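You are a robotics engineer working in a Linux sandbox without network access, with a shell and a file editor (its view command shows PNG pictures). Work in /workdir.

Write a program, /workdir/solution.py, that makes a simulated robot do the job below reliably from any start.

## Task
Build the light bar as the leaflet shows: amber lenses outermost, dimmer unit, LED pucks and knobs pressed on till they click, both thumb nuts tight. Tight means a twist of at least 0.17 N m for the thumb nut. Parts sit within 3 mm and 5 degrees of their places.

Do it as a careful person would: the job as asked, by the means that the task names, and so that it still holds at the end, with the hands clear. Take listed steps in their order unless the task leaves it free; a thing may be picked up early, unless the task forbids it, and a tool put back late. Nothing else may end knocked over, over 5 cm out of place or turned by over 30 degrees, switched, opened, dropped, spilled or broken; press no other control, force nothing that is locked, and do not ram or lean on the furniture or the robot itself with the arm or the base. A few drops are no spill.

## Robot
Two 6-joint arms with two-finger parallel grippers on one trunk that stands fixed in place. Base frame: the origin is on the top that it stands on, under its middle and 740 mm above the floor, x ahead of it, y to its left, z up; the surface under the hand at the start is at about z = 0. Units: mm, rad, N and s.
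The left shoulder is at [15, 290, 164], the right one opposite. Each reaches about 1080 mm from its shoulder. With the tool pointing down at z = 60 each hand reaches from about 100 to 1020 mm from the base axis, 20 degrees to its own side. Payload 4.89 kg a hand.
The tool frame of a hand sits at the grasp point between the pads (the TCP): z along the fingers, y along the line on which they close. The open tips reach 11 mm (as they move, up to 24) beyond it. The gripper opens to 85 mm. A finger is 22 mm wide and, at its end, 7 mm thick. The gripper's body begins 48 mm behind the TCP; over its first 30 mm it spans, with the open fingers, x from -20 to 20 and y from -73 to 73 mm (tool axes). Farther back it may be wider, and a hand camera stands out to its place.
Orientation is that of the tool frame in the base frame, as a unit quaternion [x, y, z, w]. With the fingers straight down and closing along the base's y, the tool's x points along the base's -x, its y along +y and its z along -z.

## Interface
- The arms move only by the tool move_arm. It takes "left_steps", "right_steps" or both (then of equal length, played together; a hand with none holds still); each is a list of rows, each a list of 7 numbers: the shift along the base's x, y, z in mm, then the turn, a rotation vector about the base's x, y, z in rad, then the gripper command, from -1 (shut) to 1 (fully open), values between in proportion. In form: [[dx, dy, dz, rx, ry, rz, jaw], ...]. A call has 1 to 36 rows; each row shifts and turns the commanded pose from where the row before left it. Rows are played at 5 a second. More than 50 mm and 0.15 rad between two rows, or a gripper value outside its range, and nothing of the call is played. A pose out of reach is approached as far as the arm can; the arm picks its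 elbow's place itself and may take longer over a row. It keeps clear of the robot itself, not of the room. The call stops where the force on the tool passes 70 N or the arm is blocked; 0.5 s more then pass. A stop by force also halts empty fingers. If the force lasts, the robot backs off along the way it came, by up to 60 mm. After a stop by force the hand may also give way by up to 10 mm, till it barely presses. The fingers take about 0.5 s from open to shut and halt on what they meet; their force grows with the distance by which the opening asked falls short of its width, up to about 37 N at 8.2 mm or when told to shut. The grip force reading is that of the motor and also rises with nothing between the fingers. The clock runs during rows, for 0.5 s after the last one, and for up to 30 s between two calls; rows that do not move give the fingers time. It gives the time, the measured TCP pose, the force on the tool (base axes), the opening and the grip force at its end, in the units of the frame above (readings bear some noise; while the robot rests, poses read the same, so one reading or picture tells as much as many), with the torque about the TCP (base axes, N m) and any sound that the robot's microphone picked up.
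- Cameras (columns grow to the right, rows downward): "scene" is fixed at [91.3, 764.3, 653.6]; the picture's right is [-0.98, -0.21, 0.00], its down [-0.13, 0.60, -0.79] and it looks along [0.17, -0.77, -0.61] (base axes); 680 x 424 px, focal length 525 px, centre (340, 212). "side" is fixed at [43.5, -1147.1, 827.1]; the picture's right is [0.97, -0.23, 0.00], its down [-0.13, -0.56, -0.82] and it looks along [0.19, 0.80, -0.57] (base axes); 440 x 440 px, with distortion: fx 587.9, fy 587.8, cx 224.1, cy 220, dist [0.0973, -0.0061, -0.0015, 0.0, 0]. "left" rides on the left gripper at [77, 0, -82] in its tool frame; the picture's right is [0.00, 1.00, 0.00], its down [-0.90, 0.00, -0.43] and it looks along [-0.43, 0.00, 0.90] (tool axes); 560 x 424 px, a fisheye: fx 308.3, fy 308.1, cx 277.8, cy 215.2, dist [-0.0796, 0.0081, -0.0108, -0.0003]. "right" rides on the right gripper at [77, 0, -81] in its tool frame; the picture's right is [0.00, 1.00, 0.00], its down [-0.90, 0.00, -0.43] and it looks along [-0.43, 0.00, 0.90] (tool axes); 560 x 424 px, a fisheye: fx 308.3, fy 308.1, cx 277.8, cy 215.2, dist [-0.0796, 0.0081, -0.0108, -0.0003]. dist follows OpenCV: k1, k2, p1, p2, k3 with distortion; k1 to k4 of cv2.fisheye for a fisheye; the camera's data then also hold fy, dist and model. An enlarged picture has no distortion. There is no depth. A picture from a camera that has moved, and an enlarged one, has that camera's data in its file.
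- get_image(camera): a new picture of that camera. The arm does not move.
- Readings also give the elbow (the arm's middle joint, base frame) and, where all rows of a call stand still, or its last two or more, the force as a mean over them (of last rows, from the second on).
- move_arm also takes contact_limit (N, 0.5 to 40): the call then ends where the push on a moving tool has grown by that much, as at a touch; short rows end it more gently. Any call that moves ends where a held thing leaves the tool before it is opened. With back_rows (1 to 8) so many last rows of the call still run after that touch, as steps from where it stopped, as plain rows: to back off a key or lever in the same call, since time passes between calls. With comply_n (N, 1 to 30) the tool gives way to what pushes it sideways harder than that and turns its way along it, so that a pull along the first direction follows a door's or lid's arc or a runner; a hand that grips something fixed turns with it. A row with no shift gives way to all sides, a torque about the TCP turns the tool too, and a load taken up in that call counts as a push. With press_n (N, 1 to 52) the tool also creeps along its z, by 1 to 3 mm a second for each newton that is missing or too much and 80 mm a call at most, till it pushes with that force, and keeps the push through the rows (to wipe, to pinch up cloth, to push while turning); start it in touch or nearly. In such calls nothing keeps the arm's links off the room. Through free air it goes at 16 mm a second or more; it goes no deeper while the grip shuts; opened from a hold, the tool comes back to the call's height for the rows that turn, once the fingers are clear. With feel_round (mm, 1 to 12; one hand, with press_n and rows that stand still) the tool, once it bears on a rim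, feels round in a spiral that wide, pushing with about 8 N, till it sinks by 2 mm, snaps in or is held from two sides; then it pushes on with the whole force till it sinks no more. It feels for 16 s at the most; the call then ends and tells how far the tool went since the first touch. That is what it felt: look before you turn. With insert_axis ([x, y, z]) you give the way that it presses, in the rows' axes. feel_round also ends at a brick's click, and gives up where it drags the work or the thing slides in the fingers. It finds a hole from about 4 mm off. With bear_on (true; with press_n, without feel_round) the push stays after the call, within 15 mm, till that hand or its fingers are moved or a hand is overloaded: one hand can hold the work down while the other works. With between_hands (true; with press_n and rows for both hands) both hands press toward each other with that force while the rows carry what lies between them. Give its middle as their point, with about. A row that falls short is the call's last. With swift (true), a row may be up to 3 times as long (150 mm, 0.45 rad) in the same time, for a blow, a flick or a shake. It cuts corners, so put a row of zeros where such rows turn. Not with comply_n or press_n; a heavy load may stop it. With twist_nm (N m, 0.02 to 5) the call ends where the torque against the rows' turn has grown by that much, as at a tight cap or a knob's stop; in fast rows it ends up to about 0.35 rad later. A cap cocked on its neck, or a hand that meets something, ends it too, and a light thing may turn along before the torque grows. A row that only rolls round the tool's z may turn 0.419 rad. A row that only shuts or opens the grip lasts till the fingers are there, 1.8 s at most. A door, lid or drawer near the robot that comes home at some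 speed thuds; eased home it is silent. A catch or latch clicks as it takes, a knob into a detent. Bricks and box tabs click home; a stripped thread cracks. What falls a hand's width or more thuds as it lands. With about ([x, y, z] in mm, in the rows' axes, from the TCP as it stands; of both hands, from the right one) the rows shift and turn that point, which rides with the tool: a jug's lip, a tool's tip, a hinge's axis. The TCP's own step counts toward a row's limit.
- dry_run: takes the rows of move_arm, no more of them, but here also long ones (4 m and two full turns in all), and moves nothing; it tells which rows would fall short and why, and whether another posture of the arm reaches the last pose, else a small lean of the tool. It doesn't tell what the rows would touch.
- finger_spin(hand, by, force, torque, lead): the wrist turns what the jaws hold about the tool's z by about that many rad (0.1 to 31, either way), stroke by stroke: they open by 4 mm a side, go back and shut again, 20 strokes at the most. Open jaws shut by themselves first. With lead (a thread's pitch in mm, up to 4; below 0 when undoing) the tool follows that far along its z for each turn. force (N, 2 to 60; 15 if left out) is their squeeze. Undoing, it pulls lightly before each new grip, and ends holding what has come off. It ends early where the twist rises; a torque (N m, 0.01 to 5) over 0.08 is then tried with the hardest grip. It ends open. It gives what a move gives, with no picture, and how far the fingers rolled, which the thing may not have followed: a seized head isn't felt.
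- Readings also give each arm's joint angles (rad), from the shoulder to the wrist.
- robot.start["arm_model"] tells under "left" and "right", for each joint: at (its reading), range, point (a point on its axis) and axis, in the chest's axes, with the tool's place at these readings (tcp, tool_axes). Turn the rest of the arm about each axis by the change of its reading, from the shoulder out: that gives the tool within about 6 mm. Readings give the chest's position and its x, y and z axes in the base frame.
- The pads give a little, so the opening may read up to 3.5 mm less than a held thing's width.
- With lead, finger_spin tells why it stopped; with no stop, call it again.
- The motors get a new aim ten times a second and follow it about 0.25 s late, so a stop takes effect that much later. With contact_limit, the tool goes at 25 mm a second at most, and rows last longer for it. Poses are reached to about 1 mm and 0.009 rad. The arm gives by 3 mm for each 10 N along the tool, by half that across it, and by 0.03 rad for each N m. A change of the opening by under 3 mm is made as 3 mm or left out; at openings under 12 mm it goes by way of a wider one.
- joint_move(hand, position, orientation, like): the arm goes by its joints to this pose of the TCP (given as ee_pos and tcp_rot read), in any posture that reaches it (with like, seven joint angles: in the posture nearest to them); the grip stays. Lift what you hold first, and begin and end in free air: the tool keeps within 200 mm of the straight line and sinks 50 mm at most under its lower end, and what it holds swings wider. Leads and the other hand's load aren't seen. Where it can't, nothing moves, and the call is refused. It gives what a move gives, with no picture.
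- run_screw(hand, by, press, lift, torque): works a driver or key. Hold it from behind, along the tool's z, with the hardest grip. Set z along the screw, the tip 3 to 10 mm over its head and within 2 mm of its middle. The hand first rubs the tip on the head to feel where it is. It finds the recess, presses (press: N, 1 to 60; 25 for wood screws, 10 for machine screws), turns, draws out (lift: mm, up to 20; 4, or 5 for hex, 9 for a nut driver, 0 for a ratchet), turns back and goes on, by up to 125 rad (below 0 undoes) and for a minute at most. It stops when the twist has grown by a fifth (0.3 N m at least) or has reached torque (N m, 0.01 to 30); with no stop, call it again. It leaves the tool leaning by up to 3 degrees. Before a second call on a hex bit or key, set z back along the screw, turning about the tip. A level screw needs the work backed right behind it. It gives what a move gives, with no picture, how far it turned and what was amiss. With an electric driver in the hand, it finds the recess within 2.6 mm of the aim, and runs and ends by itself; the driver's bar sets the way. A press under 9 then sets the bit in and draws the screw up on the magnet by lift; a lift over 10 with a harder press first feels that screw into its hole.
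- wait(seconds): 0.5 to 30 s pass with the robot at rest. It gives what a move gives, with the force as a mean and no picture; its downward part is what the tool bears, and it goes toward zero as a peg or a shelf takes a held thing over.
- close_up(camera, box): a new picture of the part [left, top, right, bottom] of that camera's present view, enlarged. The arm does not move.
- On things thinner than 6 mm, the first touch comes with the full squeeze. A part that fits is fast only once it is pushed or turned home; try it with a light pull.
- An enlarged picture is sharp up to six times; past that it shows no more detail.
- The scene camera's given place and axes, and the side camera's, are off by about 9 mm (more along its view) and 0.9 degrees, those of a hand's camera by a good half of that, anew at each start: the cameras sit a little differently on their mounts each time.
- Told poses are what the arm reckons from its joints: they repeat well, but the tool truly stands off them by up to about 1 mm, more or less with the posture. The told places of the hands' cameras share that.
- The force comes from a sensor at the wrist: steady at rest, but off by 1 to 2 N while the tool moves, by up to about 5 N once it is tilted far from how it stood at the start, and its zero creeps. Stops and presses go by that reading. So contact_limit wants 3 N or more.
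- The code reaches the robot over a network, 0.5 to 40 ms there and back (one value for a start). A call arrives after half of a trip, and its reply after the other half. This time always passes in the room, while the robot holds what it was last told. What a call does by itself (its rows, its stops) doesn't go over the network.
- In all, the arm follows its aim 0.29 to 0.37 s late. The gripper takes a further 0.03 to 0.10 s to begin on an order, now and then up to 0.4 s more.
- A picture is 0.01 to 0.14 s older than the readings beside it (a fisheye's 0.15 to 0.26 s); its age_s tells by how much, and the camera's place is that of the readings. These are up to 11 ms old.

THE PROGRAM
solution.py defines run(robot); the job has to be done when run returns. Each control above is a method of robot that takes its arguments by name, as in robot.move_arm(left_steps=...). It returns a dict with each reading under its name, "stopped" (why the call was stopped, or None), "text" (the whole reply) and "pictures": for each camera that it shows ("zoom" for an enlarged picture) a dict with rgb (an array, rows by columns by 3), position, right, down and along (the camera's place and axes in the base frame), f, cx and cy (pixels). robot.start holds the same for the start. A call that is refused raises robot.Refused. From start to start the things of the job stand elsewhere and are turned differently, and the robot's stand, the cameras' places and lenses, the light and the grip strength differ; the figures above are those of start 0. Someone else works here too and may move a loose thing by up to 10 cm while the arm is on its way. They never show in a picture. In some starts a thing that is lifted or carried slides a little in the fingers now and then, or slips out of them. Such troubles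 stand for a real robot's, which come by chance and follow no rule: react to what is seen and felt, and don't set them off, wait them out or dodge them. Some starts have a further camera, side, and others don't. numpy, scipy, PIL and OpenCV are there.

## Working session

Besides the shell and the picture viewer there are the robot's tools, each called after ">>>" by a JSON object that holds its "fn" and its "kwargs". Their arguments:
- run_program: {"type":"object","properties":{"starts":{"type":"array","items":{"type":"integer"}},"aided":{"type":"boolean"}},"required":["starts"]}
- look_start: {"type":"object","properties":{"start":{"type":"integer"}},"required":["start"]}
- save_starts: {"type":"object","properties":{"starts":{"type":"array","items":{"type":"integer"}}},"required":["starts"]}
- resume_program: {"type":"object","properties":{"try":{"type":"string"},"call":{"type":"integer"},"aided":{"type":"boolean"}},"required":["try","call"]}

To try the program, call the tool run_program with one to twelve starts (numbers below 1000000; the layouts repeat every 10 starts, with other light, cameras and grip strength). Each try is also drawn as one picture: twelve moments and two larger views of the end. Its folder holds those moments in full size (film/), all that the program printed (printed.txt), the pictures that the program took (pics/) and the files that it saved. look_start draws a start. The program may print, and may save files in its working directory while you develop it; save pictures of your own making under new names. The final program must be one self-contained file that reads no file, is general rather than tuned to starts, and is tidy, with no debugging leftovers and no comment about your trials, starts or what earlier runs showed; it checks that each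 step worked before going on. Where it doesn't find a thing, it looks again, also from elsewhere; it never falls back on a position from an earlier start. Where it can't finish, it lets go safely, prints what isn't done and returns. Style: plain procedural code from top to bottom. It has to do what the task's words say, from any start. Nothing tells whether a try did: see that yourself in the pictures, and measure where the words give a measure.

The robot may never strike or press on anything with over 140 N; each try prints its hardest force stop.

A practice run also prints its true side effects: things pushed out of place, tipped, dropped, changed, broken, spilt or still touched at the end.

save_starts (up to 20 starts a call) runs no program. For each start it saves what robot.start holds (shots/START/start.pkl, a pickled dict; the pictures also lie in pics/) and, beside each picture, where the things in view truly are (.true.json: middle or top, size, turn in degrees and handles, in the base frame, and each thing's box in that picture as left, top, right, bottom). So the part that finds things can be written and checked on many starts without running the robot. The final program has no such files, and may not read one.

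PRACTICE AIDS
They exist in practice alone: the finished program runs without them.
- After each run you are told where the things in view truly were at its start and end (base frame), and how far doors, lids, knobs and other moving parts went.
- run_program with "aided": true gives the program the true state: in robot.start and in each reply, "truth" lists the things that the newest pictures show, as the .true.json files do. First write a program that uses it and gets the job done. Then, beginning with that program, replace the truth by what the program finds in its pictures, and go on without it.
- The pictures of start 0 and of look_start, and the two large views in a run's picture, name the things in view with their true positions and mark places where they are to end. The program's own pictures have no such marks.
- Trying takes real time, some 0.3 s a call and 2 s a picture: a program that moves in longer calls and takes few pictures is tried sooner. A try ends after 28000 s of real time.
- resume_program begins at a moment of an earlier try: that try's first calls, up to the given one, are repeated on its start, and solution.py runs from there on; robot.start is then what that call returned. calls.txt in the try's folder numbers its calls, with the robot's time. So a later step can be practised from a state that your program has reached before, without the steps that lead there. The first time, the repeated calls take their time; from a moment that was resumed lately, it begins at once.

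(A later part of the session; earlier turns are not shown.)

```bash
cd /workdir && cat p3_motion.py
```

```text
# ---------------------------------------------------------------- moving

def note(job, reply):
    job.reply = reply
    job.is_home |= "snap" in reply["text"] or "click" in reply["text"]


def tool_pose(job, hand):
    return frame(job.reply[f"{hand}_ee_pos"], Rotation.from_quat(job.reply[f"{hand}_tcp_rot"]).as_rotvec())


def opening(job, hand):
    return job.reply[f"{hand}_gripper_width"]


def is_at(job, hand, goal, tolerance):
    return norm(change_between(tool_pose(job, hand), goal) * (1, 1, 1, 80, 80, 80)) < tolerance


def rows_through(job, hand, poses, step, turn_step):
    start = job.aim[hand] if is_at(job, hand, job.aim[hand], 2) else tool_pose(job, hand)
    rows = []
    for pose in poses:
        change = change_between(start, pose)
        count = int(max(norm(change[:3]) / step, norm(change[3:]) / turn_step)) + 1
        rows += [(change / count).tolist() + [job.jaw[hand]]] * count
        start = pose
    return rows


def play(job, hand, rows, **options):
    """Plays rows; True if nothing stopped them."""
    for first in range(0, len(rows), 36):
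        note(job, job.robot.move_arm(**{f"{hand}_steps": rows[first:first + 36]}, **options))
        if job.reply["stopped"]:
            return False
    return True


def move(job, hand, poses, step=30.0, **options):
    """Moves through poses. The joints go in small steps, so the aim is averaged with the reading."""
    done = play(job, hand, rows_through(job, hand, poses, step, 0.12), **options)
    error = 0.3 * change_between(poses[-1], tool_pose(job, hand))
    job.aim[hand] = frame(turn=error[3:]) @ poses[-1]
    job.aim[hand][:3, 3] = poses[-1][:3, 3] + error[:3]
    return done


def stand_still(job, hand, count, **options):
    return play(job, hand, [[0.0] * 6 + [job.jaw[hand]]] * count, **options)


def set_jaw(job, hand, width):
    """Sets the opening for the moves to come."""
    job.jaw[hand] = float(np.clip(2 * width / OPEN - 1, -1, 1))


def open_to(job, hand, width):
    set_jaw(job, hand, width)
    stand_still(job, hand, 3)
    return opening(job, hand)


def bearing(job, hand, pose):
    """The direction from the arm's foot to a pose."""
    x, y = pose[:2, 3] - job.foot[hand]
    return np.arctan2(y, x)


def arc_to(job, hand, goal):
    """Poses on the way round the arm's foot, with the wrist turning inside its range."""
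    ends = (tool_pose(job, hand), goal)
    polar = np.array([(norm(end[:2, 3] - job.foot[hand]), bearing(job, hand, end), end[2, 3],
                       wrapped(yaw_of(end) - bearing(job, hand, end))) for end in ends])
    swing = polar[1, 1] + polar[1, 3] - polar[0, 1] - polar[0, 3]
    lean = turn_of(upright((0, 0, 0), -swing) @ goal @ inv(ends[0]))
    poses = []
    for share in np.linspace(0, 1, 7)[1:-1]:
        radius, angle, z, _ = polar[0] + share * (polar[1] - polar[0])
        pose = upright((0, 0, 0), share * swing) @ frame(turn=share * lean) @ ends[0]
        pose[:3, 3] = np.array([*job.foot[hand], z]) + radius * heading(angle)
        while gap(points_on(gripper_solids(pose, OPEN)), job.backdrop).min() < 10:
            pose = raised(pose, 20)
        poses.append(pose)
    return poses + [goal]


def travel(job, hand, goal):
    return move(job, hand, arc_to(job, hand, goal)) and is_at(job, hand, goal, 5)


def can_reach(job, hand, above, goal):
    """Whether the arm gets to a goal by way of a pose above it, with more to spare while empty."""
    inward = heading(bearing(job, hand, goal)) * (-2 if job.held else -8)
    poses = arc_to(job, hand, above) + [goal, frame(inward) @ goal, frame(inward) @ above]
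    reply = job.robot.dry_run(**{f"{hand}_steps": rows_through(job, hand, poses, 1000, 3)})
    return "would fall short" not in reply["text"]


def held_things(job):
    if not job.held:
        return []
    return [thing(job.held.kind, tool_pose(job, job.held.hand) @ job.held.grip)]


def still_holds(job):
    """Whether the part is still between the fingers; if not, notes where it was lost."""
    if job.held and opening(job, job.held.hand) < 0.5 * job.held.width:
        print(f"The {job.held.kind} slipped out of the fingers.")
        job.lost_at.insert(0, middle_of(held_things(job)[0])[:2])
        job.held = None
    return job.held is not None


def force_at_rest(job, hand):
    note(job, job.robot.wait(seconds=0.5))
    return job.reply[f"{hand}_contact_force"][2]


def is_fast(job):
    """Tries the held part with a light pull; True, with the hand back where it was, if it doesn't come away."""
    hand = job.held.hand
    start = tool_pose(job, hand)
    move(job, hand, [raised(start, 8)], 2)
    if force_at_rest(job, hand) > job.tare - 3.5:
        return False
    move(job, hand, [start], 2)
    return True


def rise(job, hand):
    """Lifts the fingertips, and what they hold, above everything on the table."""
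    for _ in range(3):
        tool = tool_pose(job, hand)
        lowest = tool[2, 3] - 28
        if still_holds(job) and job.held.hand == hand:
            lowest = base_of(held_things(job)[0])[2]
        if lowest < CARRY_HEIGHT - 3:
            move(job, hand, [raised(tool, by) for by in (2, 6, 14, max(CARRY_HEIGHT - lowest, 14))], 20)


def side_of(hand):
    return 1 if hand == "left" else -1


def park(job, hand):
    goal = pointing_down((340, 400 * side_of(hand), 340), 0, 10 * DEGREE)
    if not is_at(job, hand, goal, 10):
        rise(job, hand)
        travel(job, hand, goal)


def make_room(job, hand):
    """Readies a hand for travel, with the other one out of its way."""
    rise(job, hand)
    park(job, HANDS[hand == "left"])


def nearest_first(point):
    return sorted(HANDS, key=lambda hand: -side_of(hand) * point[1])


def obstacles(job):
    return POST + job.backdrop + walls_of(job.trays) + solids_of(job.bar + job.loose)


def forearm_height(job, hand, tool):
    """The height of the forearm's end, which dips as the tool points away from the arm's foot."""
    wrist = tool @ frame((0, 0, -242))
    skew = np.arcsin(min(133 / norm(wrist[:2, 3] - job.foot[hand]), 1))
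    outward = heading(bearing(job, hand, wrist) + side_of(hand) * skew)
    return wrist[2, 3] - 100 * np.sin(np.arctan2(outward @ tool[:3, 2], -tool[2, 2]))


def roomiest(job, hand, options, point):
    """Of options, each a tool pose, an opening and a cost, the best reachable one for work at a point."""
    solids = [solid for solid in obstacles(job) if 1.5 < gap(point[None], [solid])[0] < 300]
    ranked = []
    for option in options:
        twist = abs(wrapped(yaw_of(option.tool) - bearing(job, hand, option.tool) + 0.25 * side_of(hand)))
        if twist < 2.6 and forearm_height(job, hand, option.tool) > 128:
            room = gap(points_on(gripper_solids(option.tool, option.width)), solids).min()
            if room > 1.5:
                ranked.append(Record(**vars(option), hand=hand, rank=option.cost + twist + 0.5 * max(0, 8 - room)))
    for option in sorted(ranked, key=lambda option: option.rank)[:12]:
        if can_reach(job, hand, raised(option.tool, CARRY_HEIGHT - point[2]), option.tool):
            return option
    return None


# ---------------------------------------------------------------- looking

def camera_pose(picture):
    axes = np.c_[picture["right"], picture["down"], picture["along"]]
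    return frame(picture["position"], Rotation.from_matrix(axes).as_rotvec())


def take_view(job, hand, point, radius):
    """An enlarged picture of what lies within radius of a point."""
    job.tare = force_at_rest(job, hand)
    optics = job.robot.start["pictures"][hand]
    tool = tool_pose(job, hand)
    x, y, z = apply(inv(tool @ job.camera_in_tool[hand] @ job.mount[hand]), point)
    off_axis = np.arctan2(np.hypot(x, y), z)
    bent = off_axis * (1 + optics["dist"][0] * off_axis ** 2)
    middle = np.array([x, y]) / max(np.hypot(x, y), 1e-6) * bent * optics["f"]
    half = np.clip(optics["f"] * np.arctan(radius / norm((x, y, z))), 47, 170)
    size = np.array(optics["rgb"].shape[1::-1])
    middle = np.clip(middle + (optics["cx"], optics["cy"]), half, size - half)
    box = [int(value) for value in (*(middle - half), *(middle + half))]
    picture = job.robot.close_up(camera=hand, box=box)["pictures"]["zoom"]
    image = cv2.GaussianBlur(picture["rgb"].astype(np.float32), (0, 0), 0.8)
    return Record(image=image, camera=camera_pose(picture) @ job.mount[hand], f=picture["f"],
                  centre=np.array([picture["cx"], picture["cy"]]) - 0.5,
                  noise=1 + 2 * np.median(norm(np.diff(image, axis=1), axis=2)),
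                  hand=hand, gripper=gripper_solids(tool, opening(job, hand)))


def view_from(job, hand, point, yaw, lean, distance, radius):
    """Aims the hand's camera at a point and takes a view."""
    camera = pointing_down((0, 0, 0), yaw, lean) @ job.camera_in_tool[hand]
    travel(job, hand, pointing_down(point - distance * camera[:3, 2] - camera[:3, 3], yaw, lean))
    return take_view(job, hand, point, radius)


def overview(job, hand, x, y):
    """A wide view of the table round a spot."""
    make_room(job, hand)
    if not job.held:
        set_jaw(job, hand, OPEN)
    travel(job, hand, pointing_down((x + 70, y, 350), 0, 10 * DEGREE))
    return take_view(job, hand, (x, y, 0), 240)


def look_down_on(job, point, radius, unlike=None):
    """A view of a point from above, and from another side than an earlier view; None if no hand gets there."""
    for hand in nearest_first(point):
        options = []
        for yaw in YAWS[::2]:
            for back in (20, 60, 100):
                tool = pointing_down(point + back * heading(yaw) + 1.7 * radius * UP, yaw)
                apart = norm((tool @ job.camera_in_tool[hand] - unlike.camera)[:2, 3]) if unlike else 0
                options.append(Record(tool=tool, width=OPEN, cost=back / 50 - min(apart, 90) / 20))
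        make_room(job, hand)
        set_jaw(job, hand, OPEN)
        best = roomiest(job, hand, options, point)
        if best and travel(job, hand, best.tool):
            return take_view(job, hand, point, radius)
    return None


def find_bar(job, hands):
    """Seeks the bar, as far as it is built, in wide views; True if it is found."""
    lead = next((one for one in job.bar if one.kind == "cover"), job.bar[0])
    for x, y in ((290, 60), (290, 230), (290, -230), (400, 0)):
        for hand in hands:
            view = overview(job, hand, x, y * side_of(hand))
            guess = upright((x, y * side_of(hand), 0), yaw_of(lead.pose)) @ inv(job.bar[0].pose)
            group = shifted([lead] + without(job.bar, lead), guess)
            for result in locate(view, group, held_things(job), 260, np.pi / 2, UNSURE):
                pose = upright((*result.pose[:2, 3], lead.pose[2, 3]), yaw_of(result.pose))
                job.bar = shifted(job.bar, pose @ inv(lead.pose))
                return True
    return False


def calibrate(job, hand):
    """Finds how the camera sits on its mount, from views of the heat sink from several sides."""
    make_room(job, hand)
    sink = job.bar[0]
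    samples = []
    for twist, lean in ((0, 35), (70, 0), (0, 0), (-70, 0), (-70, 30)):
        yaw = bearing(job, hand, sink.pose) - twist * DEGREE * side_of(hand)
        view = view_from(job, hand, apply(sink.pose, (0, 0, PLATE)), yaw, lean * DEGREE, 250, 120)
        for result in locate(view, [sink], [], 30, 0.06, UNSURE)[:1]:
            samples.append((view.camera, inv(view.camera) @ result.pose))

    def poses(x):
        return sink.pose @ upright(x[:3], x[3] / 100), frame(x[4:7], x[7:] / 100)

    def errors(x):
        pose, mount = poses(x)
        return np.ravel([change_between(pose, camera @ mount @ seen) / np.repeat((0.4, 0.003), 3)
                         for camera, seen in samples])

    if len(samples) < 4:
        return False
    spread = (10, 10, 0.5, 10, 6, 6, 6, 0.6, 0.6, 0.6)
    x = least_squares(lambda x: np.r_[errors(x), x / spread], np.zeros(10), loss="soft_l1").x
    if np.median(np.abs(errors(x))) > 2:
        return False
    pose, mount = poses(x)
    job.bar = shifted(job.bar, raised(pose, -pose[2, 3]) @ inv(sink.pose))
    job.mount[hand] = job.mount[hand] @ mount
    return True


def floor_at(job, place):
    in_tray = gap(np.array([[*place[:2], TRAY_FLOOR]]), job.trays)[0] < 0
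    return TRAY_FLOOR if in_tray else 0.0


def loose_part(job, kind, pose, support):
    """A part at a measured pose, set on the floor if it is about there. A sleeve is the same either way up."""
    if kind == "spacer sleeve" and pose[2, 2] < -0.5:
        pose = pose @ frame(SHAPES[kind].face * UP, (np.pi, 0, 0))
    base = base_of(thing(kind, pose))
    height = base[2] - floor_at(job, base)
    return thing(kind, raised(pose, -height if height < 3.5 else 0), support > 0.75)


def is_missing(job, kind):
    return sum(part.kind == kind for part in job.loose) < sum(step.kind == kind for step in job.steps)


def sightings(job, kind, place):
    """Parts of a kind, on the floor or on other things near a place, that two views agree on."""
    known = job.bar + job.loose
    bulky = [one for one in known if SHAPES[one.kind].radius > 10]
    levels = {25 * round((one.pose[2, 3] + SHAPES[one.kind].face) / 25) for one in bulky
              if gap(np.array([[*place, middle_of(one)[2]]]), solids_of([one]))[0] < 30}
    points = [np.array([*place, level]) for level in levels - {0} | {floor_at(job, place)}]
    first = look_down_on(job, np.mean(points, axis=0), SHAPES[kind].radius + 55)
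    second = first and look_down_on(job, np.mean(points, axis=0), SHAPES[kind].radius + 55, first)
    found = []
    for view, other in ((first, second), (second, first)) if second else ():
        for result in sum((identify(view, kind, point, known, 45) for point in points), []):
            seen = thing(kind, result.pose)
            check = fit(other, [seen], known, centre_of(seen), ASKEW, 2.5)
            letdowns = sum(norm(middle_of(one) - middle_of(seen)) < 12 for one in job.not_there)
            fits_in = kind == "cover" or gap(middle_of(seen)[None], solids_of(bulky))[0] > 1
            if check.support > 0.6 and fits_in and not would_hide(view, seen, known):
                found.append(Record(pose=check.pose, score=(result.score + check.score) / (1 + letdowns),
                                    support=min(result.support, check.support), letdowns=letdowns))
    return best_first(found)


def seek(job, kind, views):
    """Looks closely where a fallen part may lie: under its fall, at patches of its tint, along the bar."""
    model = SHAPES[kind]
    spots = patches(views, model.tint, POST + job.backdrop + solids_of(job.bar + job.loose))
    spots = [pose[:2, 3] for pose, (a, b, _) in sorted(spots, key=lambda patch: -min(patch[1][:2]))
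             if min(a, b) > 3 and max(a, b) < model.radius + 60 and pose[0, 3] > 100]
    along_bar = [apply(job.bar[0].pose, (x, 0, 0))[:2] for x in (28, -28, 84, -84, 140, -140)]
    found = []
    for place in spots[:1] + job.lost_at[:1] + spots[1:8] + along_bar:
        found = best_first(found + sightings(job, kind, place))
        if found and found[0].support > 0.8 and not found[0].letdowns:
            break
    if found:
        job.loose.insert(0, loose_part(job, kind, found[0].pose, found[0].support))
    return bool(found)


def survey(job):
    """Lists the trays and the loose parts anew, from wide views of the bench that differ each time."""
    dx, dy, _ = 50 * min(job.surveys, 1) * heading(2.4 * job.surveys)
    job.surveys += 1
    spots = [(hand, 300 + dx, (y + dy) * side_of(hand)) for hand in HANDS for y in (400, 130)]
    views = [overview(job, *spot) for spot in spots]
    job.trays = [(pose, size) for pose, size in patches(views, BLUE, []) if min(size[:2]) > 100]
    kinds = list(dict.fromkeys(step.kind for step in job.steps))
    found = []
    for view, (_, x, y) in zip(views, spots):
        for kind in kinds:
            guess = thing(kind, upright((x, y, 0 if kind == "cover" else TRAY_FLOOR), np.pi / 2))
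            results = locate(view, [guess], job.bar, 240, np.pi / 2, count=10 if SHAPES[kind].is_round else 2)
            found += [(result.score, kind, result.pose) for result in results]
    job.loose = []
    for _, kind, pose in sorted(found, key=lambda entry: -entry[0]):
        place = np.array([*pose[:2, 3], floor_at(job, pose[:3, 3])])
        taken = job.backdrop + solids_of(job.bar + job.loose + [one for one in job.not_there if one.kind == kind])
        if is_missing(job, kind) and gap(place[None] + 5 * UP, taken)[0] > 5:
            job.loose.append(thing(kind, upright(place, yaw_of(pose))))
    job.backdrop = job.backdrop or backdrop_of(patches(views, GREY, solids_of(job.bar + job.loose)))
    for kind in kinds:
        while is_missing(job, kind):
            if not seek(job, kind, views):
                break


def look_at_bar(job, hand, point):
    """Measures anew where the bar stands; gives the view, or None if the bar isn't there."""
    view = take_view(job, hand, point, 85)
    bar = shifted(job.bar, frame((0, 0, -job.bar[0].pose[2, 3])))
    others = job.loose + held_things(job)
    for slack in (2.5, 6):
        result = fit(view, bar, others, upright(point), STANDING, slack)
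        place = apply(result.shift, point)
        if result.support > 0.52 and abs(place[2] - point[2]) < 3:
            job.bar = shifted(bar, upright(place, yaw_of(result.shift)) @ frame(-point))
            return view
    return None


def look_at_part(job, hand, part):
    """Measures anew where and which way up a part lies; gives it so, or None if it isn't there."""
    model = SHAPES[part.kind]
    view = take_view(job, hand, middle_of(part), min(max(model.radius, model.face / 2) + 22, 110))
    others = job.bar + job.loose
    found = locate(view, [part], others, 8, 0.1)
    if not (found and stands(part)):
        found = best_first(found + locate(view, [part], others, 8, 0.1, ANYHOW))
    rivals = identify(view, part.kind, base_of(part), others, 12)
    if found:
        rivals = [rival for rival in rivals
                  if rival.score > found[0].score + 4 and rival.pose[:3, 2] @ part.pose[:3, 2] < 0.98]
    for best in (rivals + found)[:1]:
        if best.support > 0.65:
            return loose_part(job, part.kind, best.pose, best.support)
    return None


def look_at_held(job):
    """Measures anew how the part sits in the fingers; False if it isn't seen there."""
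    held = job.held
    model = SHAPES[held.kind]
    if held.kind == "cover":
        middle, radius = apply(tool_pose(job, held.hand), (60, 0, -5)), 80
    else:
        middle = apply(held_things(job)[0].pose, (0, 0, model.face / 2))
        radius = np.hypot(model.radius, model.face / 2) + 8
    view = take_view(job, held.hand, middle, radius)
    tool, part = tool_pose(job, held.hand), held_things(job)[0]
    pads = tool @ frame((tip_reach(held.width) - 7) * UP)
    best = fit(view, [part], job.bar, pads, GRIPPED, 1.5)
    if best.support < 0.8:
        for drop, tilt in product((0, 4, 8, 12), (0, -12, 12, -24, 24)):
            slid = shifted([part], raised(nudge(pads, np.array([0, 0, 0, 0, tilt * DEGREE, 0])), -drop))
            for result in locate(view, slid, job.bar, 10, 0, GRIPPED, 1, pads):
                if result.score > best.score + 8:
                    best = result
    if best.support > 0.6:
        held.grip = inv(tool) @ best.pose
    return best.support > 0.6
```

```bash
cd /workdir && sed -n 1,290p p4_task.py
```

```text
# ---------------------------------------------------------------- planning

def bearer_of(job, step):
    """The thing on the bar that takes a step's part."""
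    place = apply(job.bar[0].pose, (step.x, 0, step.z))
    return min((one for one in job.bar if one.kind == step.on), key=lambda one: norm(one.pose[:3, 3] - place))


def seat_of(job, step):
    seat = job.bar[0].pose @ frame((step.x, 0, step.z))
    if step.on != "heat sink":
        seat[:2, 3] = bearer_of(job, step).pose[:2, 3]
    return seat


def placing_pose(seat, spin, grip):
    return seat @ upright((0, 0, 0), spin) @ inv(grip)


def grip_width(kind, grip):
    return width_of(thing(kind, grip), np.array([0, 1, 0]))


def plan_placing(job, hand, kind, grip, seat):
    """The turn of a gripped part on a seat that leaves the gripper most room, or None."""
    options = [Record(tool=placing_pose(seat, spin, grip), width=grip_width(kind, grip) + 12, cost=0, spin=spin)
               for spin in (YAWS if SHAPES[kind].is_round else (0, np.pi))]
    best = roomiest(job, hand, options, seat[:3, 3])
    return best and best.spin


def upright_lean(grip):
    """The lean of the tool at which a gripped part is upright; held by its ends, it never is."""
    return np.arctan2(grip[0, 2], -grip[2, 2]) if abs(grip[1, 2]) < 0.7 else np.pi / 2


def resting_lean(grip):
    """The lean at which to set a gripped part down: upright if the tool can, else lying, else head down."""
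    leans = wrapped(upright_lean(grip) + np.array([0, 90, -90, 180]) * DEGREE)
    return next(lean for lean in leans if -42 * DEGREE < lean < 66 * DEGREE)


def resting_tilt(grip):
    return tilt_of(pointing_down((0, 0, 0), 0, resting_lean(grip)) @ grip)


def suits(kind, grip):
    """Whether a part can be fitted as it is held. A nut has to sit on the axis about which the wrist turns."""
    if fingertip_height(inv(grip), grip_width(kind, grip)) < SHAPES[kind].tips - 2.5:
        return False
    if kind == "thumb nut":
        return abs(upright_lean(grip)) < 3 * DEGREE and norm(grip[:2, 3]) < 1.8
    return -26 * DEGREE < upright_lean(grip) < 50 * DEGREE


def squared(kind, grip):
    """How a part sits once the pads have turned it square to them."""
    across = grip[1, :3]
    square = across * (1, 1, 0) if SHAPES[kind].is_round and abs(across[2]) < 0.7 else np.round(across)
    return grip @ nudge(SHAPES[kind].solids[0][0], np.r_[0, 0, 0, np.cross(square, across)])


def grasp_yaws(part):
    """The yaws at which the pads meet a part about squarely."""
    model = SHAPES[part.kind]
    x, y, z = part.pose[:3, :3].T
    if model.is_round and norm(z[:2]) < 0.35:
        return YAWS
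    axes = (np.cross(UP, z), z) if model.is_round else (y,) if model.radius > OPEN else (x, y)
    return [np.arctan2(-axis[0], axis[1]) + turn for axis in axes if abs(axis[2]) < 0.35 for turn in (0, np.pi)]


def grasp_pose(part, yaw, lean, lift, aside):
    """The tool pose that sets the lowest corner of the fingertips at the part's gripping height.

    On a fallen part they also stay short of the side on which it is to be set down.
    """
    middle, across = middle_of(part), heading(yaw + np.pi / 2)
    place = middle + aside * heading(yaw)
    place += across * (extent(part, across) - width_of(part, across) / 2 - across @ middle)
    place[2] = part.pose[2, 3] + SHAPES[part.kind].tips
    if not stands(part):
        place[2] = max(middle[2] - max(9, 22 * abs(np.sin(lean))), base_of(part)[2] + 2)
    tips = pointing_down(place + (14 + lift) * UP, yaw, lean) @ frame((14 - 11 * abs(np.sin(lean))) / np.cos(lean) * UP)
    if not stands(part):
        rest = resting_lean(inv(tips) @ part.pose)
        down = tips[:3, :3] @ (-np.sin(rest), 0, np.cos(rest))
        excess = down @ tips[:3, 3] + 11 * abs(np.sin(rest)) + 1.5 - extent(part, down)
        tips[:3, 3] -= max(excess, 0) * down
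    return tips @ frame(-tip_reach(width_of(part, across)) * UP)


def grasp_options(job, hand, part, lean):
    """Grasps at a lean that take no tray's rim between the fingers.

    One costs more if it leaves the part unrighted, twists it, holds little of it, meets what it
    lies on, was blocked before, or puts something between the part and the camera.
    """
    pose, size = solids_of([part])[0]
    axis = apply(pose, np.linspace(-1, 1, 41)[:, None] * size[2] * UP)
    others = solids_of(without(job.bar, part) + job.loose)
    beneath = [solid for solid in others if gap(base_of(part)[None], [solid])[0] < 1.5]
    rims = walls_of(job.trays)
    asides = (0, 6, -6) if stands(part) else (0, 6, -6, 9, -9)
    options = []
    for yaw in grasp_yaws(part):
        width = width_of(part, heading(yaw + np.pi / 2))
        pinch = points_on([block(11, width / 2 + 7, tip_reach(width) - 38, tip_reach(width))])
        camera = raised(grasp_pose(part, yaw, lean, 0, 0), 2 * size[2] + 10) @ job.camera_in_tool[hand]
        is_hidden = not unhidden(camera, axis[20:21], others)[0]
        for lift, aside in (*product((0, 3), asides), (6, 0)):
            tool = grasp_pose(part, yaw, lean, lift, aside)
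            grip = inv(tool) @ part.pose
            twist = norm(turn_of(squared(part.kind, grip) @ inv(grip)))
            x, _, z = apply(inv(tool), axis).T
            bite = 2 * size[2] * np.mean((np.abs(x) < 11) & (z < tip_reach(width)))
            clash = -gap(apply(tool, pinch), beneath).min(initial=0)
            misses = sum(norm(apply(tool, (0, 20, 0)) - spot) < 12 for spot in job.misses)
            cost = (4 * resting_tilt(grip) + 10 * twist + 0.5 * max(0, 8 - bite) + 3 * (clash + misses + is_hidden)
                    + abs(lean) + 0.6 * (lift + abs(aside)))
            if bite > 2.5 and gap(apply(tool, pinch), rims).min() > 0:
                options.append(Record(tool=tool, width=width + 12, cost=cost, yaw=yaw, style=(lean, lift, aside)))
    return options


def plan_grasp(job, part, step):
    """The most upright grasp from which a part can be fitted, else the best one for setting it down, or None."""
    hands, others = nearest_first(middle_of(part)), []
    for hand in hands:
        make_room(job, hand)
        for lean in np.r_[0:61:7.5, -30, -37.5] * DEGREE:
            grasp = roomiest(job, hand, grasp_options(job, hand, part, lean), base_of(part))
            if grasp:
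                grip = squared(part.kind, inv(grasp.tool) @ part.pose)
                if suits(part.kind, grip) and plan_placing(job, hand, part.kind, grip, seat_of(job, step)) is not None:
                    return grasp
                others.append(grasp)
    return min(others, key=lambda grasp: grasp.rank + 2 * hands.index(grasp.hand), default=None)


# ---------------------------------------------------------------- handling a part

def close_on(job, hand, part, goal):
    """Lowers the open fingers round a part and shuts them; True if they hold something of its width."""
    above = raised(goal, tool_pose(job, hand)[2, 3] - goal[2, 3] - 4)
    if not move(job, hand, [above, goal], 2.5, contact_limit=4):
        if not is_at(job, hand, goal, 4):
            job.misses += list(apply(goal, [(0, 20, 0), (0, -20, 0)]))
            return False
        move(job, hand, [raised(tool_pose(job, hand), 2)])
    width = width_of(part, goal[:3, 1])
    if 0.85 * width - 4 < open_to(job, hand, 0) < width + 2:
        return True
    open_to(job, hand, width + 12)
    return False


def pick(job, part, step):
    """Grips a loose part, or brings the list up to date if it lies otherwise."""
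    job.loose = without(job.loose, part)
    grasp = plan_grasp(job, part, step)
    if not grasp:
        return
    hand = grasp.hand
    make_room(job, hand)
    set_jaw(job, hand, grasp.width)
    clear = extent(part, UP) + 10 - fingertip_height(grasp.tool, grasp.width - 12)
    if not travel(job, hand, raised(grasp.tool, max(CARRY_HEIGHT - base_of(part)[2], clear))):
        return
    move(job, hand, [raised(grasp.tool, clear)], 5, contact_limit=6)
    seen = look_at_part(job, hand, part) or part.is_sure and thing(part.kind, part.pose)
    yaws = [yaw for yaw in grasp_yaws(seen or part) if abs(wrapped(yaw - grasp.yaw)) < 0.2]
    if not seen:
        job.not_there.append(part)
    elif not yaws or seen.pose[:3, 2] @ part.pose[:3, 2] < 0.97:
        job.loose.insert(0, seen)
    elif close_on(job, hand, seen, grasp_pose(seen, yaws[0], *grasp.style)):
        grip = squared(part.kind, inv(tool_pose(job, hand)) @ seen.pose)
        job.held = Record(kind=part.kind, hand=hand, grip=grip, width=opening(job, hand))
        job.is_home = False
        return
    else:
        job.loose.append(seen)
    rise(job, hand)


def let_go(job):
    hand = job.held.hand
    open_to(job, hand, opening(job, hand) + 12)
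    job.held = None
    rise(job, hand)


def free_spots(job, room):
    """Places on the bench with about so much room round them, those that both hands reach first."""
    places = np.stack(np.meshgrid(np.arange(230, 440, 15), np.arange(-600, 601, 15), [8]), -1).reshape(-1, 3)
    places = places[gap(places, obstacles(job)) > 35]
    tall = POST + job.backdrop + solids_of(job.bar + job.loose)
    costs = norm(places[:, :2] - (380, 0), axis=1) + 10 * np.maximum(room - gap(places, tall), 0)
    return [np.array([x, y, floor_at(job, (x, y))]) for x, y, _ in places[np.argsort(costs)]]


def can_be_righted(job, hand, part):
    """Whether a hand can take a lying part so that it may set it down upright."""
    options = [option for lean in (-30, 60) for option in grasp_options(job, hand, part, lean * DEGREE)
               if not any(option.style[1:]) and resting_tilt(inv(option.tool) @ part.pose) < 0.1]
    return roomiest(job, hand, options, base_of(part)) is not None


def plan_set_down(job):
    """A tool pose that rests the held part on a free spot, as nearly upright as the grip allows, or None."""
    held = job.held
    lying = abs(np.cos(resting_tilt(held.grip))) < 0.7
    for choosy in (lying, False):
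        for spot in free_spots(job, 120 if lying else 50)[:240:6]:
            options = []
            for yaw in YAWS:
                tool = pointing_down(spot, yaw, resting_lean(held.grip))
                tool = frame(spot - base_of(thing(held.kind, tool @ held.grip))) @ tool
                part = thing(held.kind, tool @ held.grip)
                is_free = gap(footprint(part), obstacles(job)).min() > 10
                if is_free and (not choosy or can_be_righted(job, held.hand, part)):
                    options.append(Record(tool=tool, width=held.width + 12, cost=0))
            best = roomiest(job, held.hand, options, spot)
            if best:
                return best.tool
    return None


def set_down(job):
    """Puts the held part down, to be taken anew."""
    held = job.held
    hand = held.hand
    rise(job, hand)
    if not still_holds(job):
        return
    look_at_held(job)
    goal = plan_set_down(job)
    if goal is not None and travel(job, hand, raised(goal, CARRY_HEIGHT)):
        if move(job, hand, [raised(goal, 14)], 5, contact_limit=6):
            move(job, hand, [raised(goal, -6)], 1.0, contact_limit=4)
        if still_holds(job):
            job.loose.insert(0, loose_part(job, held.kind, goal @ held.grip, 0))
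            let_go(job)


def hover_by_seat(job, step):
    """Brings the held part next to its seat and measures the seat; gives the part's turn on it."""
    held = job.held
    for _ in range(3):
        seat = seat_of(job, step)
        spin = plan_placing(job, held.hand, step.kind, held.grip, seat)
        if spin is None:
            return None
        above = raised(placing_pose(seat, spin, held.grip), CARRY_HEIGHT - seat[2, 3])
        aside = seat[:3, 1] * np.sign(seat[0, 1]) * 100 if step.kind == "cover" else above[:3, 0] * (-25, -25, 0)
        travel(job, held.hand, frame(aside) @ above)
        if not still_holds(job):
            return None
        view = look_at_bar(job, held.hand, seat[:3, 3])
        if view:
            bearer = bearer_of(job, step)
            if step.on != "heat sink":
                others = without(job.bar, bearer) + held_things(job)
                result = fit(view, [bearer], others, bearer.pose, LOOSE_FIT, 1.2)
                if result.support > 0.6:
                    bearer.pose[:2, 3] = result.pose[:2, 3]
            return spin
        find_bar(job, [held.hand])
    return None


def work_in(job, step):
    """Works the held part, under a light push, past a peg's end or a lens's edge on which it has caught."""
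    hand = job.held.hand
    if step.on == "peg":
        stand_still(job, hand, 3, press_n=10, feel_round=2, insert_axis=[0, 0, -1])
    elif step.kind == "cover":
        way = [(0, 0, 0), *(1.3 * heading(eighth * np.pi / 4) for eighth in range(17)), (0, 0, 0)]
        play(job, hand, [shift + [0, 0, 0, job.jaw[hand]] for shift in np.diff(way, axis=0).tolist()], press_n=8)


def lower_onto_seat(job, step):
    """Sets the held part into its seat; True if it went in as deep as it should."""
    held = job.held
    hand = held.hand
    for offset in ((0, 0), (0, 0), (0.9, 0), (-0.9, 0), (0, 0.9), (0, -0.9)):
        rise(job, hand)
        spin = hover_by_seat(job, step) if still_holds(job) and suits(step.kind, held.grip) else None
        if spin is None:
```

```bash
cd /workdir && sed -n 290,560p p4_task.py
```

```text
        if spin is None:
            return False
        seat = seat_of(job, step) @ frame((*offset, 0))
        move(job, hand, [raised(placing_pose(seat, spin, held.grip), CARRY_HEIGHT - seat[2, 3])])
        move(job, hand, [raised(placing_pose(seat, spin, held.grip), step.entry + 8)], 5, contact_limit=6)
        if not (still_holds(job) and look_at_held(job) and suits(step.kind, held.grip)):
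            return False
        goal = placing_pose(seat, spin, held.grip)
        move(job, hand, [raised(goal, step.entry + 3)], 3, contact_limit=6)
        touched = not move(job, hand, [raised(goal, -9)], 1.0, contact_limit=10)
        if touched and tool_pose(job, hand)[2, 3] - goal[2, 3] > step.rest:
            work_in(job, step)
        if not still_holds(job):
            return False
        if touched and tool_pose(job, hand)[2, 3] - goal[2, 3] < step.rest or is_fast(job):
            return True
    return False


def tighten(job):
    """Screws the held nut down till it takes the torque without turning on. The bar may slide along with the hand."""
    hand = job.held.hand
    start = tool_pose(job, hand)
    for _ in range(8):
        note(job, job.robot.finger_spin(hand=hand, by=31, force=20, torque=NUT_TORQUE, lead=1.0))
        job.is_home = "rose to the torque asked" in job.reply["text"] and job.reply["fingers rolled"] < 0.5
        if job.is_home:
            job.bar = shifted(job.bar, frame(change_between(start, tool_pose(job, hand))[:3] * (1, 1, 0)))
            return


def press_home(job, hand, step):
    """Pushes a part straight down with the fingertips till it clicks."""
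    seat = seat_of(job, step)
    width = 14 if step.kind == "dimmer unit" else 0
    top = apply(seat, (0, 0, SHAPES[step.kind].face + 2 + tip_reach(width)))
    options = [Record(tool=pointing_down(top, yaw_of(seat) + turn), width=width, cost=abs(np.sin(turn)))
               for turn in (YAWS if SHAPES[step.kind].is_round else (0, np.pi))]
    for hand in (hand, HANDS[hand == "left"]):
        make_room(job, hand)
        best = roomiest(job, hand, options, seat[:3, 3])
        if best:
            break
    else:
        return
    goal = best.tool
    set_jaw(job, hand, width)
    if not travel(job, hand, raised(goal, max(CARRY_HEIGHT + 28 - goal[2, 3], 15))):
        return
    for force in (34, 48):
        if not job.is_home:
            move(job, hand, [raised(goal, 6)], 5, contact_limit=6)
            move(job, hand, [raised(goal, -5)], 1.0, contact_limit=4)
            stand_still(job, hand, 12, press_n=force)
            move(job, hand, [raised(tool_pose(job, hand), 0.35 * force + 6)], 5)
    rise(job, hand)


def inspect(job, hand, step, least_support):
    """Looks at a step's seat from the side; gives the part that is seen there, or None, and whether it sits well."""
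    tool = tool_pose(job, hand)
    if np.pi - tilt_of(tool) > 10 * DEGREE:
        outward = np.sign(tool[:2, 1] @ (tool[:2, 3] - job.foot[hand]))
        set_jaw(job, hand, 14)
        move(job, hand, [tool @ frame((0, 70 * outward, 0))])
    height = step.rest / 2 if step.fixing and not job.is_home else 0
    job.bar.append(thing(step.kind, raised(seat_of(job, step), height)))
    view = look_at_bar(job, hand, apply(job.bar[-1].pose, (0, 0, SHAPES[step.kind].face / 2)))
    part = job.bar.pop()
    if not view:
        find_bar(job, [hand])
        return None, False
    others = job.bar if step.kind != "cover" else []
    result = fit(view, [part], others, part.pose, ASKEW, 2.0)
    if result.support < least_support or not has_tint(view, thing(step.kind, result.pose)):
        return None, False
    points = visible_edges(view, [part], others)[:, :3]
    strays = norm(project(view, apply(result.shift, points)) - project(view, points), axis=1)
    return thing(step.kind, result.pose), strays.max() < 2.0 * pixels_per_mm(view, part.pose[:3, 3])


# ---------------------------------------------------------------- the job

def stud_room(job, pose):
    """How far the studs of the heat sink at a pose stay from the post and from the arms' feet."""
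    studs = [apply(pose, (x, 0, 0))[:2] for x in STUDS]
    return min(min(norm(stud), norm(stud - foot) - 25) for stud in studs for foot in job.foot.values())


def plan_sliding(job):
    """A pose for the heat sink, close to where it stands, that leaves the hands room at its studs."""
    start = job.bar[0].pose
    others = walls_of(job.trays) + solids_of(job.loose)
    best = Record(pose=start, worth=stud_room(job, start) + 20)
    for x, y, turn in product(range(0, 36, 7), (-14, 0, 14), range(-21, 22, 3)):
        pose = frame((x, y, 0)) @ start @ upright((0, 0, 0), turn * DEGREE)
        worth = min(stud_room(job, pose), 205) - 0.1 * np.hypot(x, y) - 0.2 * abs(turn)
        if worth > best.worth and gap(footprint(thing("heat sink", pose)), others).min() > 12:
            best = Record(pose=pose, worth=worth)
    return best.pose


def slide_sink(job, goal):
    """Slides the bare heat sink to a pose, unless it is there."""
    for hand in 2 * nearest_first(goal[:3, 3]):
        sink = job.bar[0]
        if norm(change_between(sink.pose, goal) * (1, 1, 1, 140, 140, 140)) < 8:
            return
        make_room(job, hand)
        grasp = roomiest(job, hand, grasp_options(job, hand, sink, 0), base_of(sink))
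        if not grasp:
            continue
        set_jaw(job, hand, grasp.width)
        if travel(job, hand, raised(grasp.tool, CARRY_HEIGHT)) and close_on(job, hand, sink, grasp.tool):
            start = tool_pose(job, hand)
            move(job, hand, [raised(goal @ inv(sink.pose) @ start, 1)], 2, contact_limit=20)
            shift = tool_pose(job, hand) @ inv(start)
            job.bar = shifted(job.bar, upright((*shift[:2, 3], 0), yaw_of(shift)))
            open_to(job, hand, grasp.width)
        rise(job, hand)
        if not look_at_bar(job, hand, apply(job.bar[0].pose, (0, 0, PLATE))):
            find_bar(job, HANDS)


def add_to_bar(job, step):
    job.bar.append(thing(step.kind, seat_of(job, step)))
    if step.kind == "dimmer unit":
        job.bar += [thing("peg", job.bar[0].pose @ frame((x, 0, SHAFT_TOP))) for x in SHAFTS]


def claim_seat(job, step, place):
    """Makes the free seat of its kind at a place the step's own; False if there is none."""
    for other in job.steps:
        if other.kind == step.kind and norm(seat_of(job, other)[:2, 3] - place[:2]) < 12:
            step.x, other.x = other.x, step.x
            return True
    return False


def fell_into_seat(job, step):
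    """Looks whether a lost part stands in a free seat of its kind, and claims that; gives the hand that saw it."""
    for other in [other for other in job.steps if other.kind == step.kind]:
        view = look_down_on(job, seat_of(job, other)[:3, 3], 70)
        part, sits_well = inspect(job, view.hand, other, 0.78) if view else (None, False)
        part = sits_well and look_at_part(job, view.hand, part)
        if part and stands(part) and claim_seat(job, step, middle_of(part)):
            return view.hand
    return None


def bring_to_seat(job, step):
    """One attempt to get a part into a step's seat; gives the hand that is there then, or None."""
    if not still_holds(job) and is_missing(job, step.kind):
        hand = job.lost_at and fell_into_seat(job, step)
        if hand:
            return hand
        survey(job)
    for part in [part for part in job.loose if part.kind == step.kind and not job.held][:1]:
        pick(job, part, step)
        if job.held and part.pose[2, 3] > PLATE / 2 and is_fast(job):
            if suits(step.kind, job.held.grip) and claim_seat(job, step, middle_of(part)):
                job.is_home = step.fixing == "click"
                return job.held.hand
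            job.not_there.append(part)
            let_go(job)
    if still_holds(job) and lower_onto_seat(job, step):
        return job.held.hand
    if still_holds(job):
        set_down(job)
    return None


def install(job, step):
    """Fits one part; True once it is seen in its seat, and has clicked or is tight where it must."""
    job.is_home, job.lost_at = False, []
    for _ in range(16):
        hand = bring_to_seat(job, step)
        if not hand:
            continue
        if job.held:
            if step.fixing == "screw":
                tighten(job)
            let_go(job)
        part, sits_well = inspect(job, hand, step, 0.6)
        if sits_well and step.fixing == "click" and not job.is_home:
            press_home(job, hand, step)
        if sits_well and (job.is_home or not step.fixing):
            add_to_bar(job, step)
            return True
        if part:
            job.loose.insert(0, part)
        else:
            job.lost_at.insert(0, seat_of(job, step)[:2, 3])
    return False


def leaflet_steps():
    """Each part in the leaflet's order: what takes it, its places along the bar, its height,
    how far above that it begins to go in and may come to rest, and how it is fixed."""
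    table = [("dimmer unit", "heat sink", (0.0,), PLATE, 5, 4.5, "click"),
             ("LED puck", "heat sink", RINGS, PLATE, 4, 3.5, "click"),
             ("reflector cup", "heat sink", RINGS, PLATE, 5, 1.8, None),
             ("amber lens", "reflector cup", RINGS[::3], PLATE + 28.5, 6, 2.5, None),
             ("opal lens", "reflector cup", RINGS[1:3], PLATE + 28.5, 6, 2.5, None),
             ("spacer sleeve", "peg", STUDS, PLATE, 55, 4, None),
             ("cover", "heat sink", (0.0,), PLATE, 12, 1, None),
             ("thumb nut", "peg", STUDS, PLATE + 46, 9, 8, "screw"),
             ("knob", "peg", SHAFTS, PLATE + 47, 9, 5, "click")]
    return [Record(kind=kind, on=on, x=x, z=z, entry=entry, rest=rest, fixing=fixing)
            for kind, on, places, z, entry, rest, fixing in table for x in places]


def new_job(robot):
    start = robot.start
    job = Record(robot=robot, reply=start, steps=leaflet_steps(), loose=[], trays=[], backdrop=[], surveys=0,
                 not_there=[], misses=[], lost_at=[], held=None, is_home=False, tare=0.0,
                 jaw={}, aim={}, foot={}, mount={}, camera_in_tool={})
    bare_sink = [thing("heat sink", np.eye(4))] + [thing("peg", frame((x, 0, STUD_TOP))) for x in STUDS]
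    job.bar = shifted(bare_sink, upright((0, 0, 0), np.pi / 2))
    for hand in HANDS:
        job.jaw[hand] = 1.0
        job.aim[hand] = tool_pose(job, hand)
        job.foot[hand] = np.array(start["arm_model"][hand]["point"][0][:2]) + start["chest position"][:2]
        job.mount[hand] = np.eye(4)
        job.camera_in_tool[hand] = inv(tool_pose(job, hand)) @ camera_pose(start["pictures"][hand])
    return job


def build(job):
    """Works through the leaflet, taking each step off the list when it is done."""
    for hand in HANDS:
        park(job, hand)
    if not find_bar(job, HANDS):
        print("The heat sink was not found.")
        return
    for hand in HANDS:
        if not (calibrate(job, hand) or find_bar(job, HANDS) and calibrate(job, hand)):
            print(f"The {hand} camera could not be calibrated.")
            return
    survey(job)
    slide_sink(job, plan_sliding(job))
    while job.steps and install(job, job.steps[0]):
        job.steps.pop(0)


def run(robot):
    job = new_job(robot)
    try:
        build(job)
    except robot.Refused as refusal:
        print("A call was refused:", refusal)
    if still_holds(job):
        set_down(job)
    for hand in HANDS:
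        park(job, hand)
    if job.steps:
        print("Not done:", ", ".join(step.kind for step in job.steps))
    else:
        print("The light bar is built.")
```

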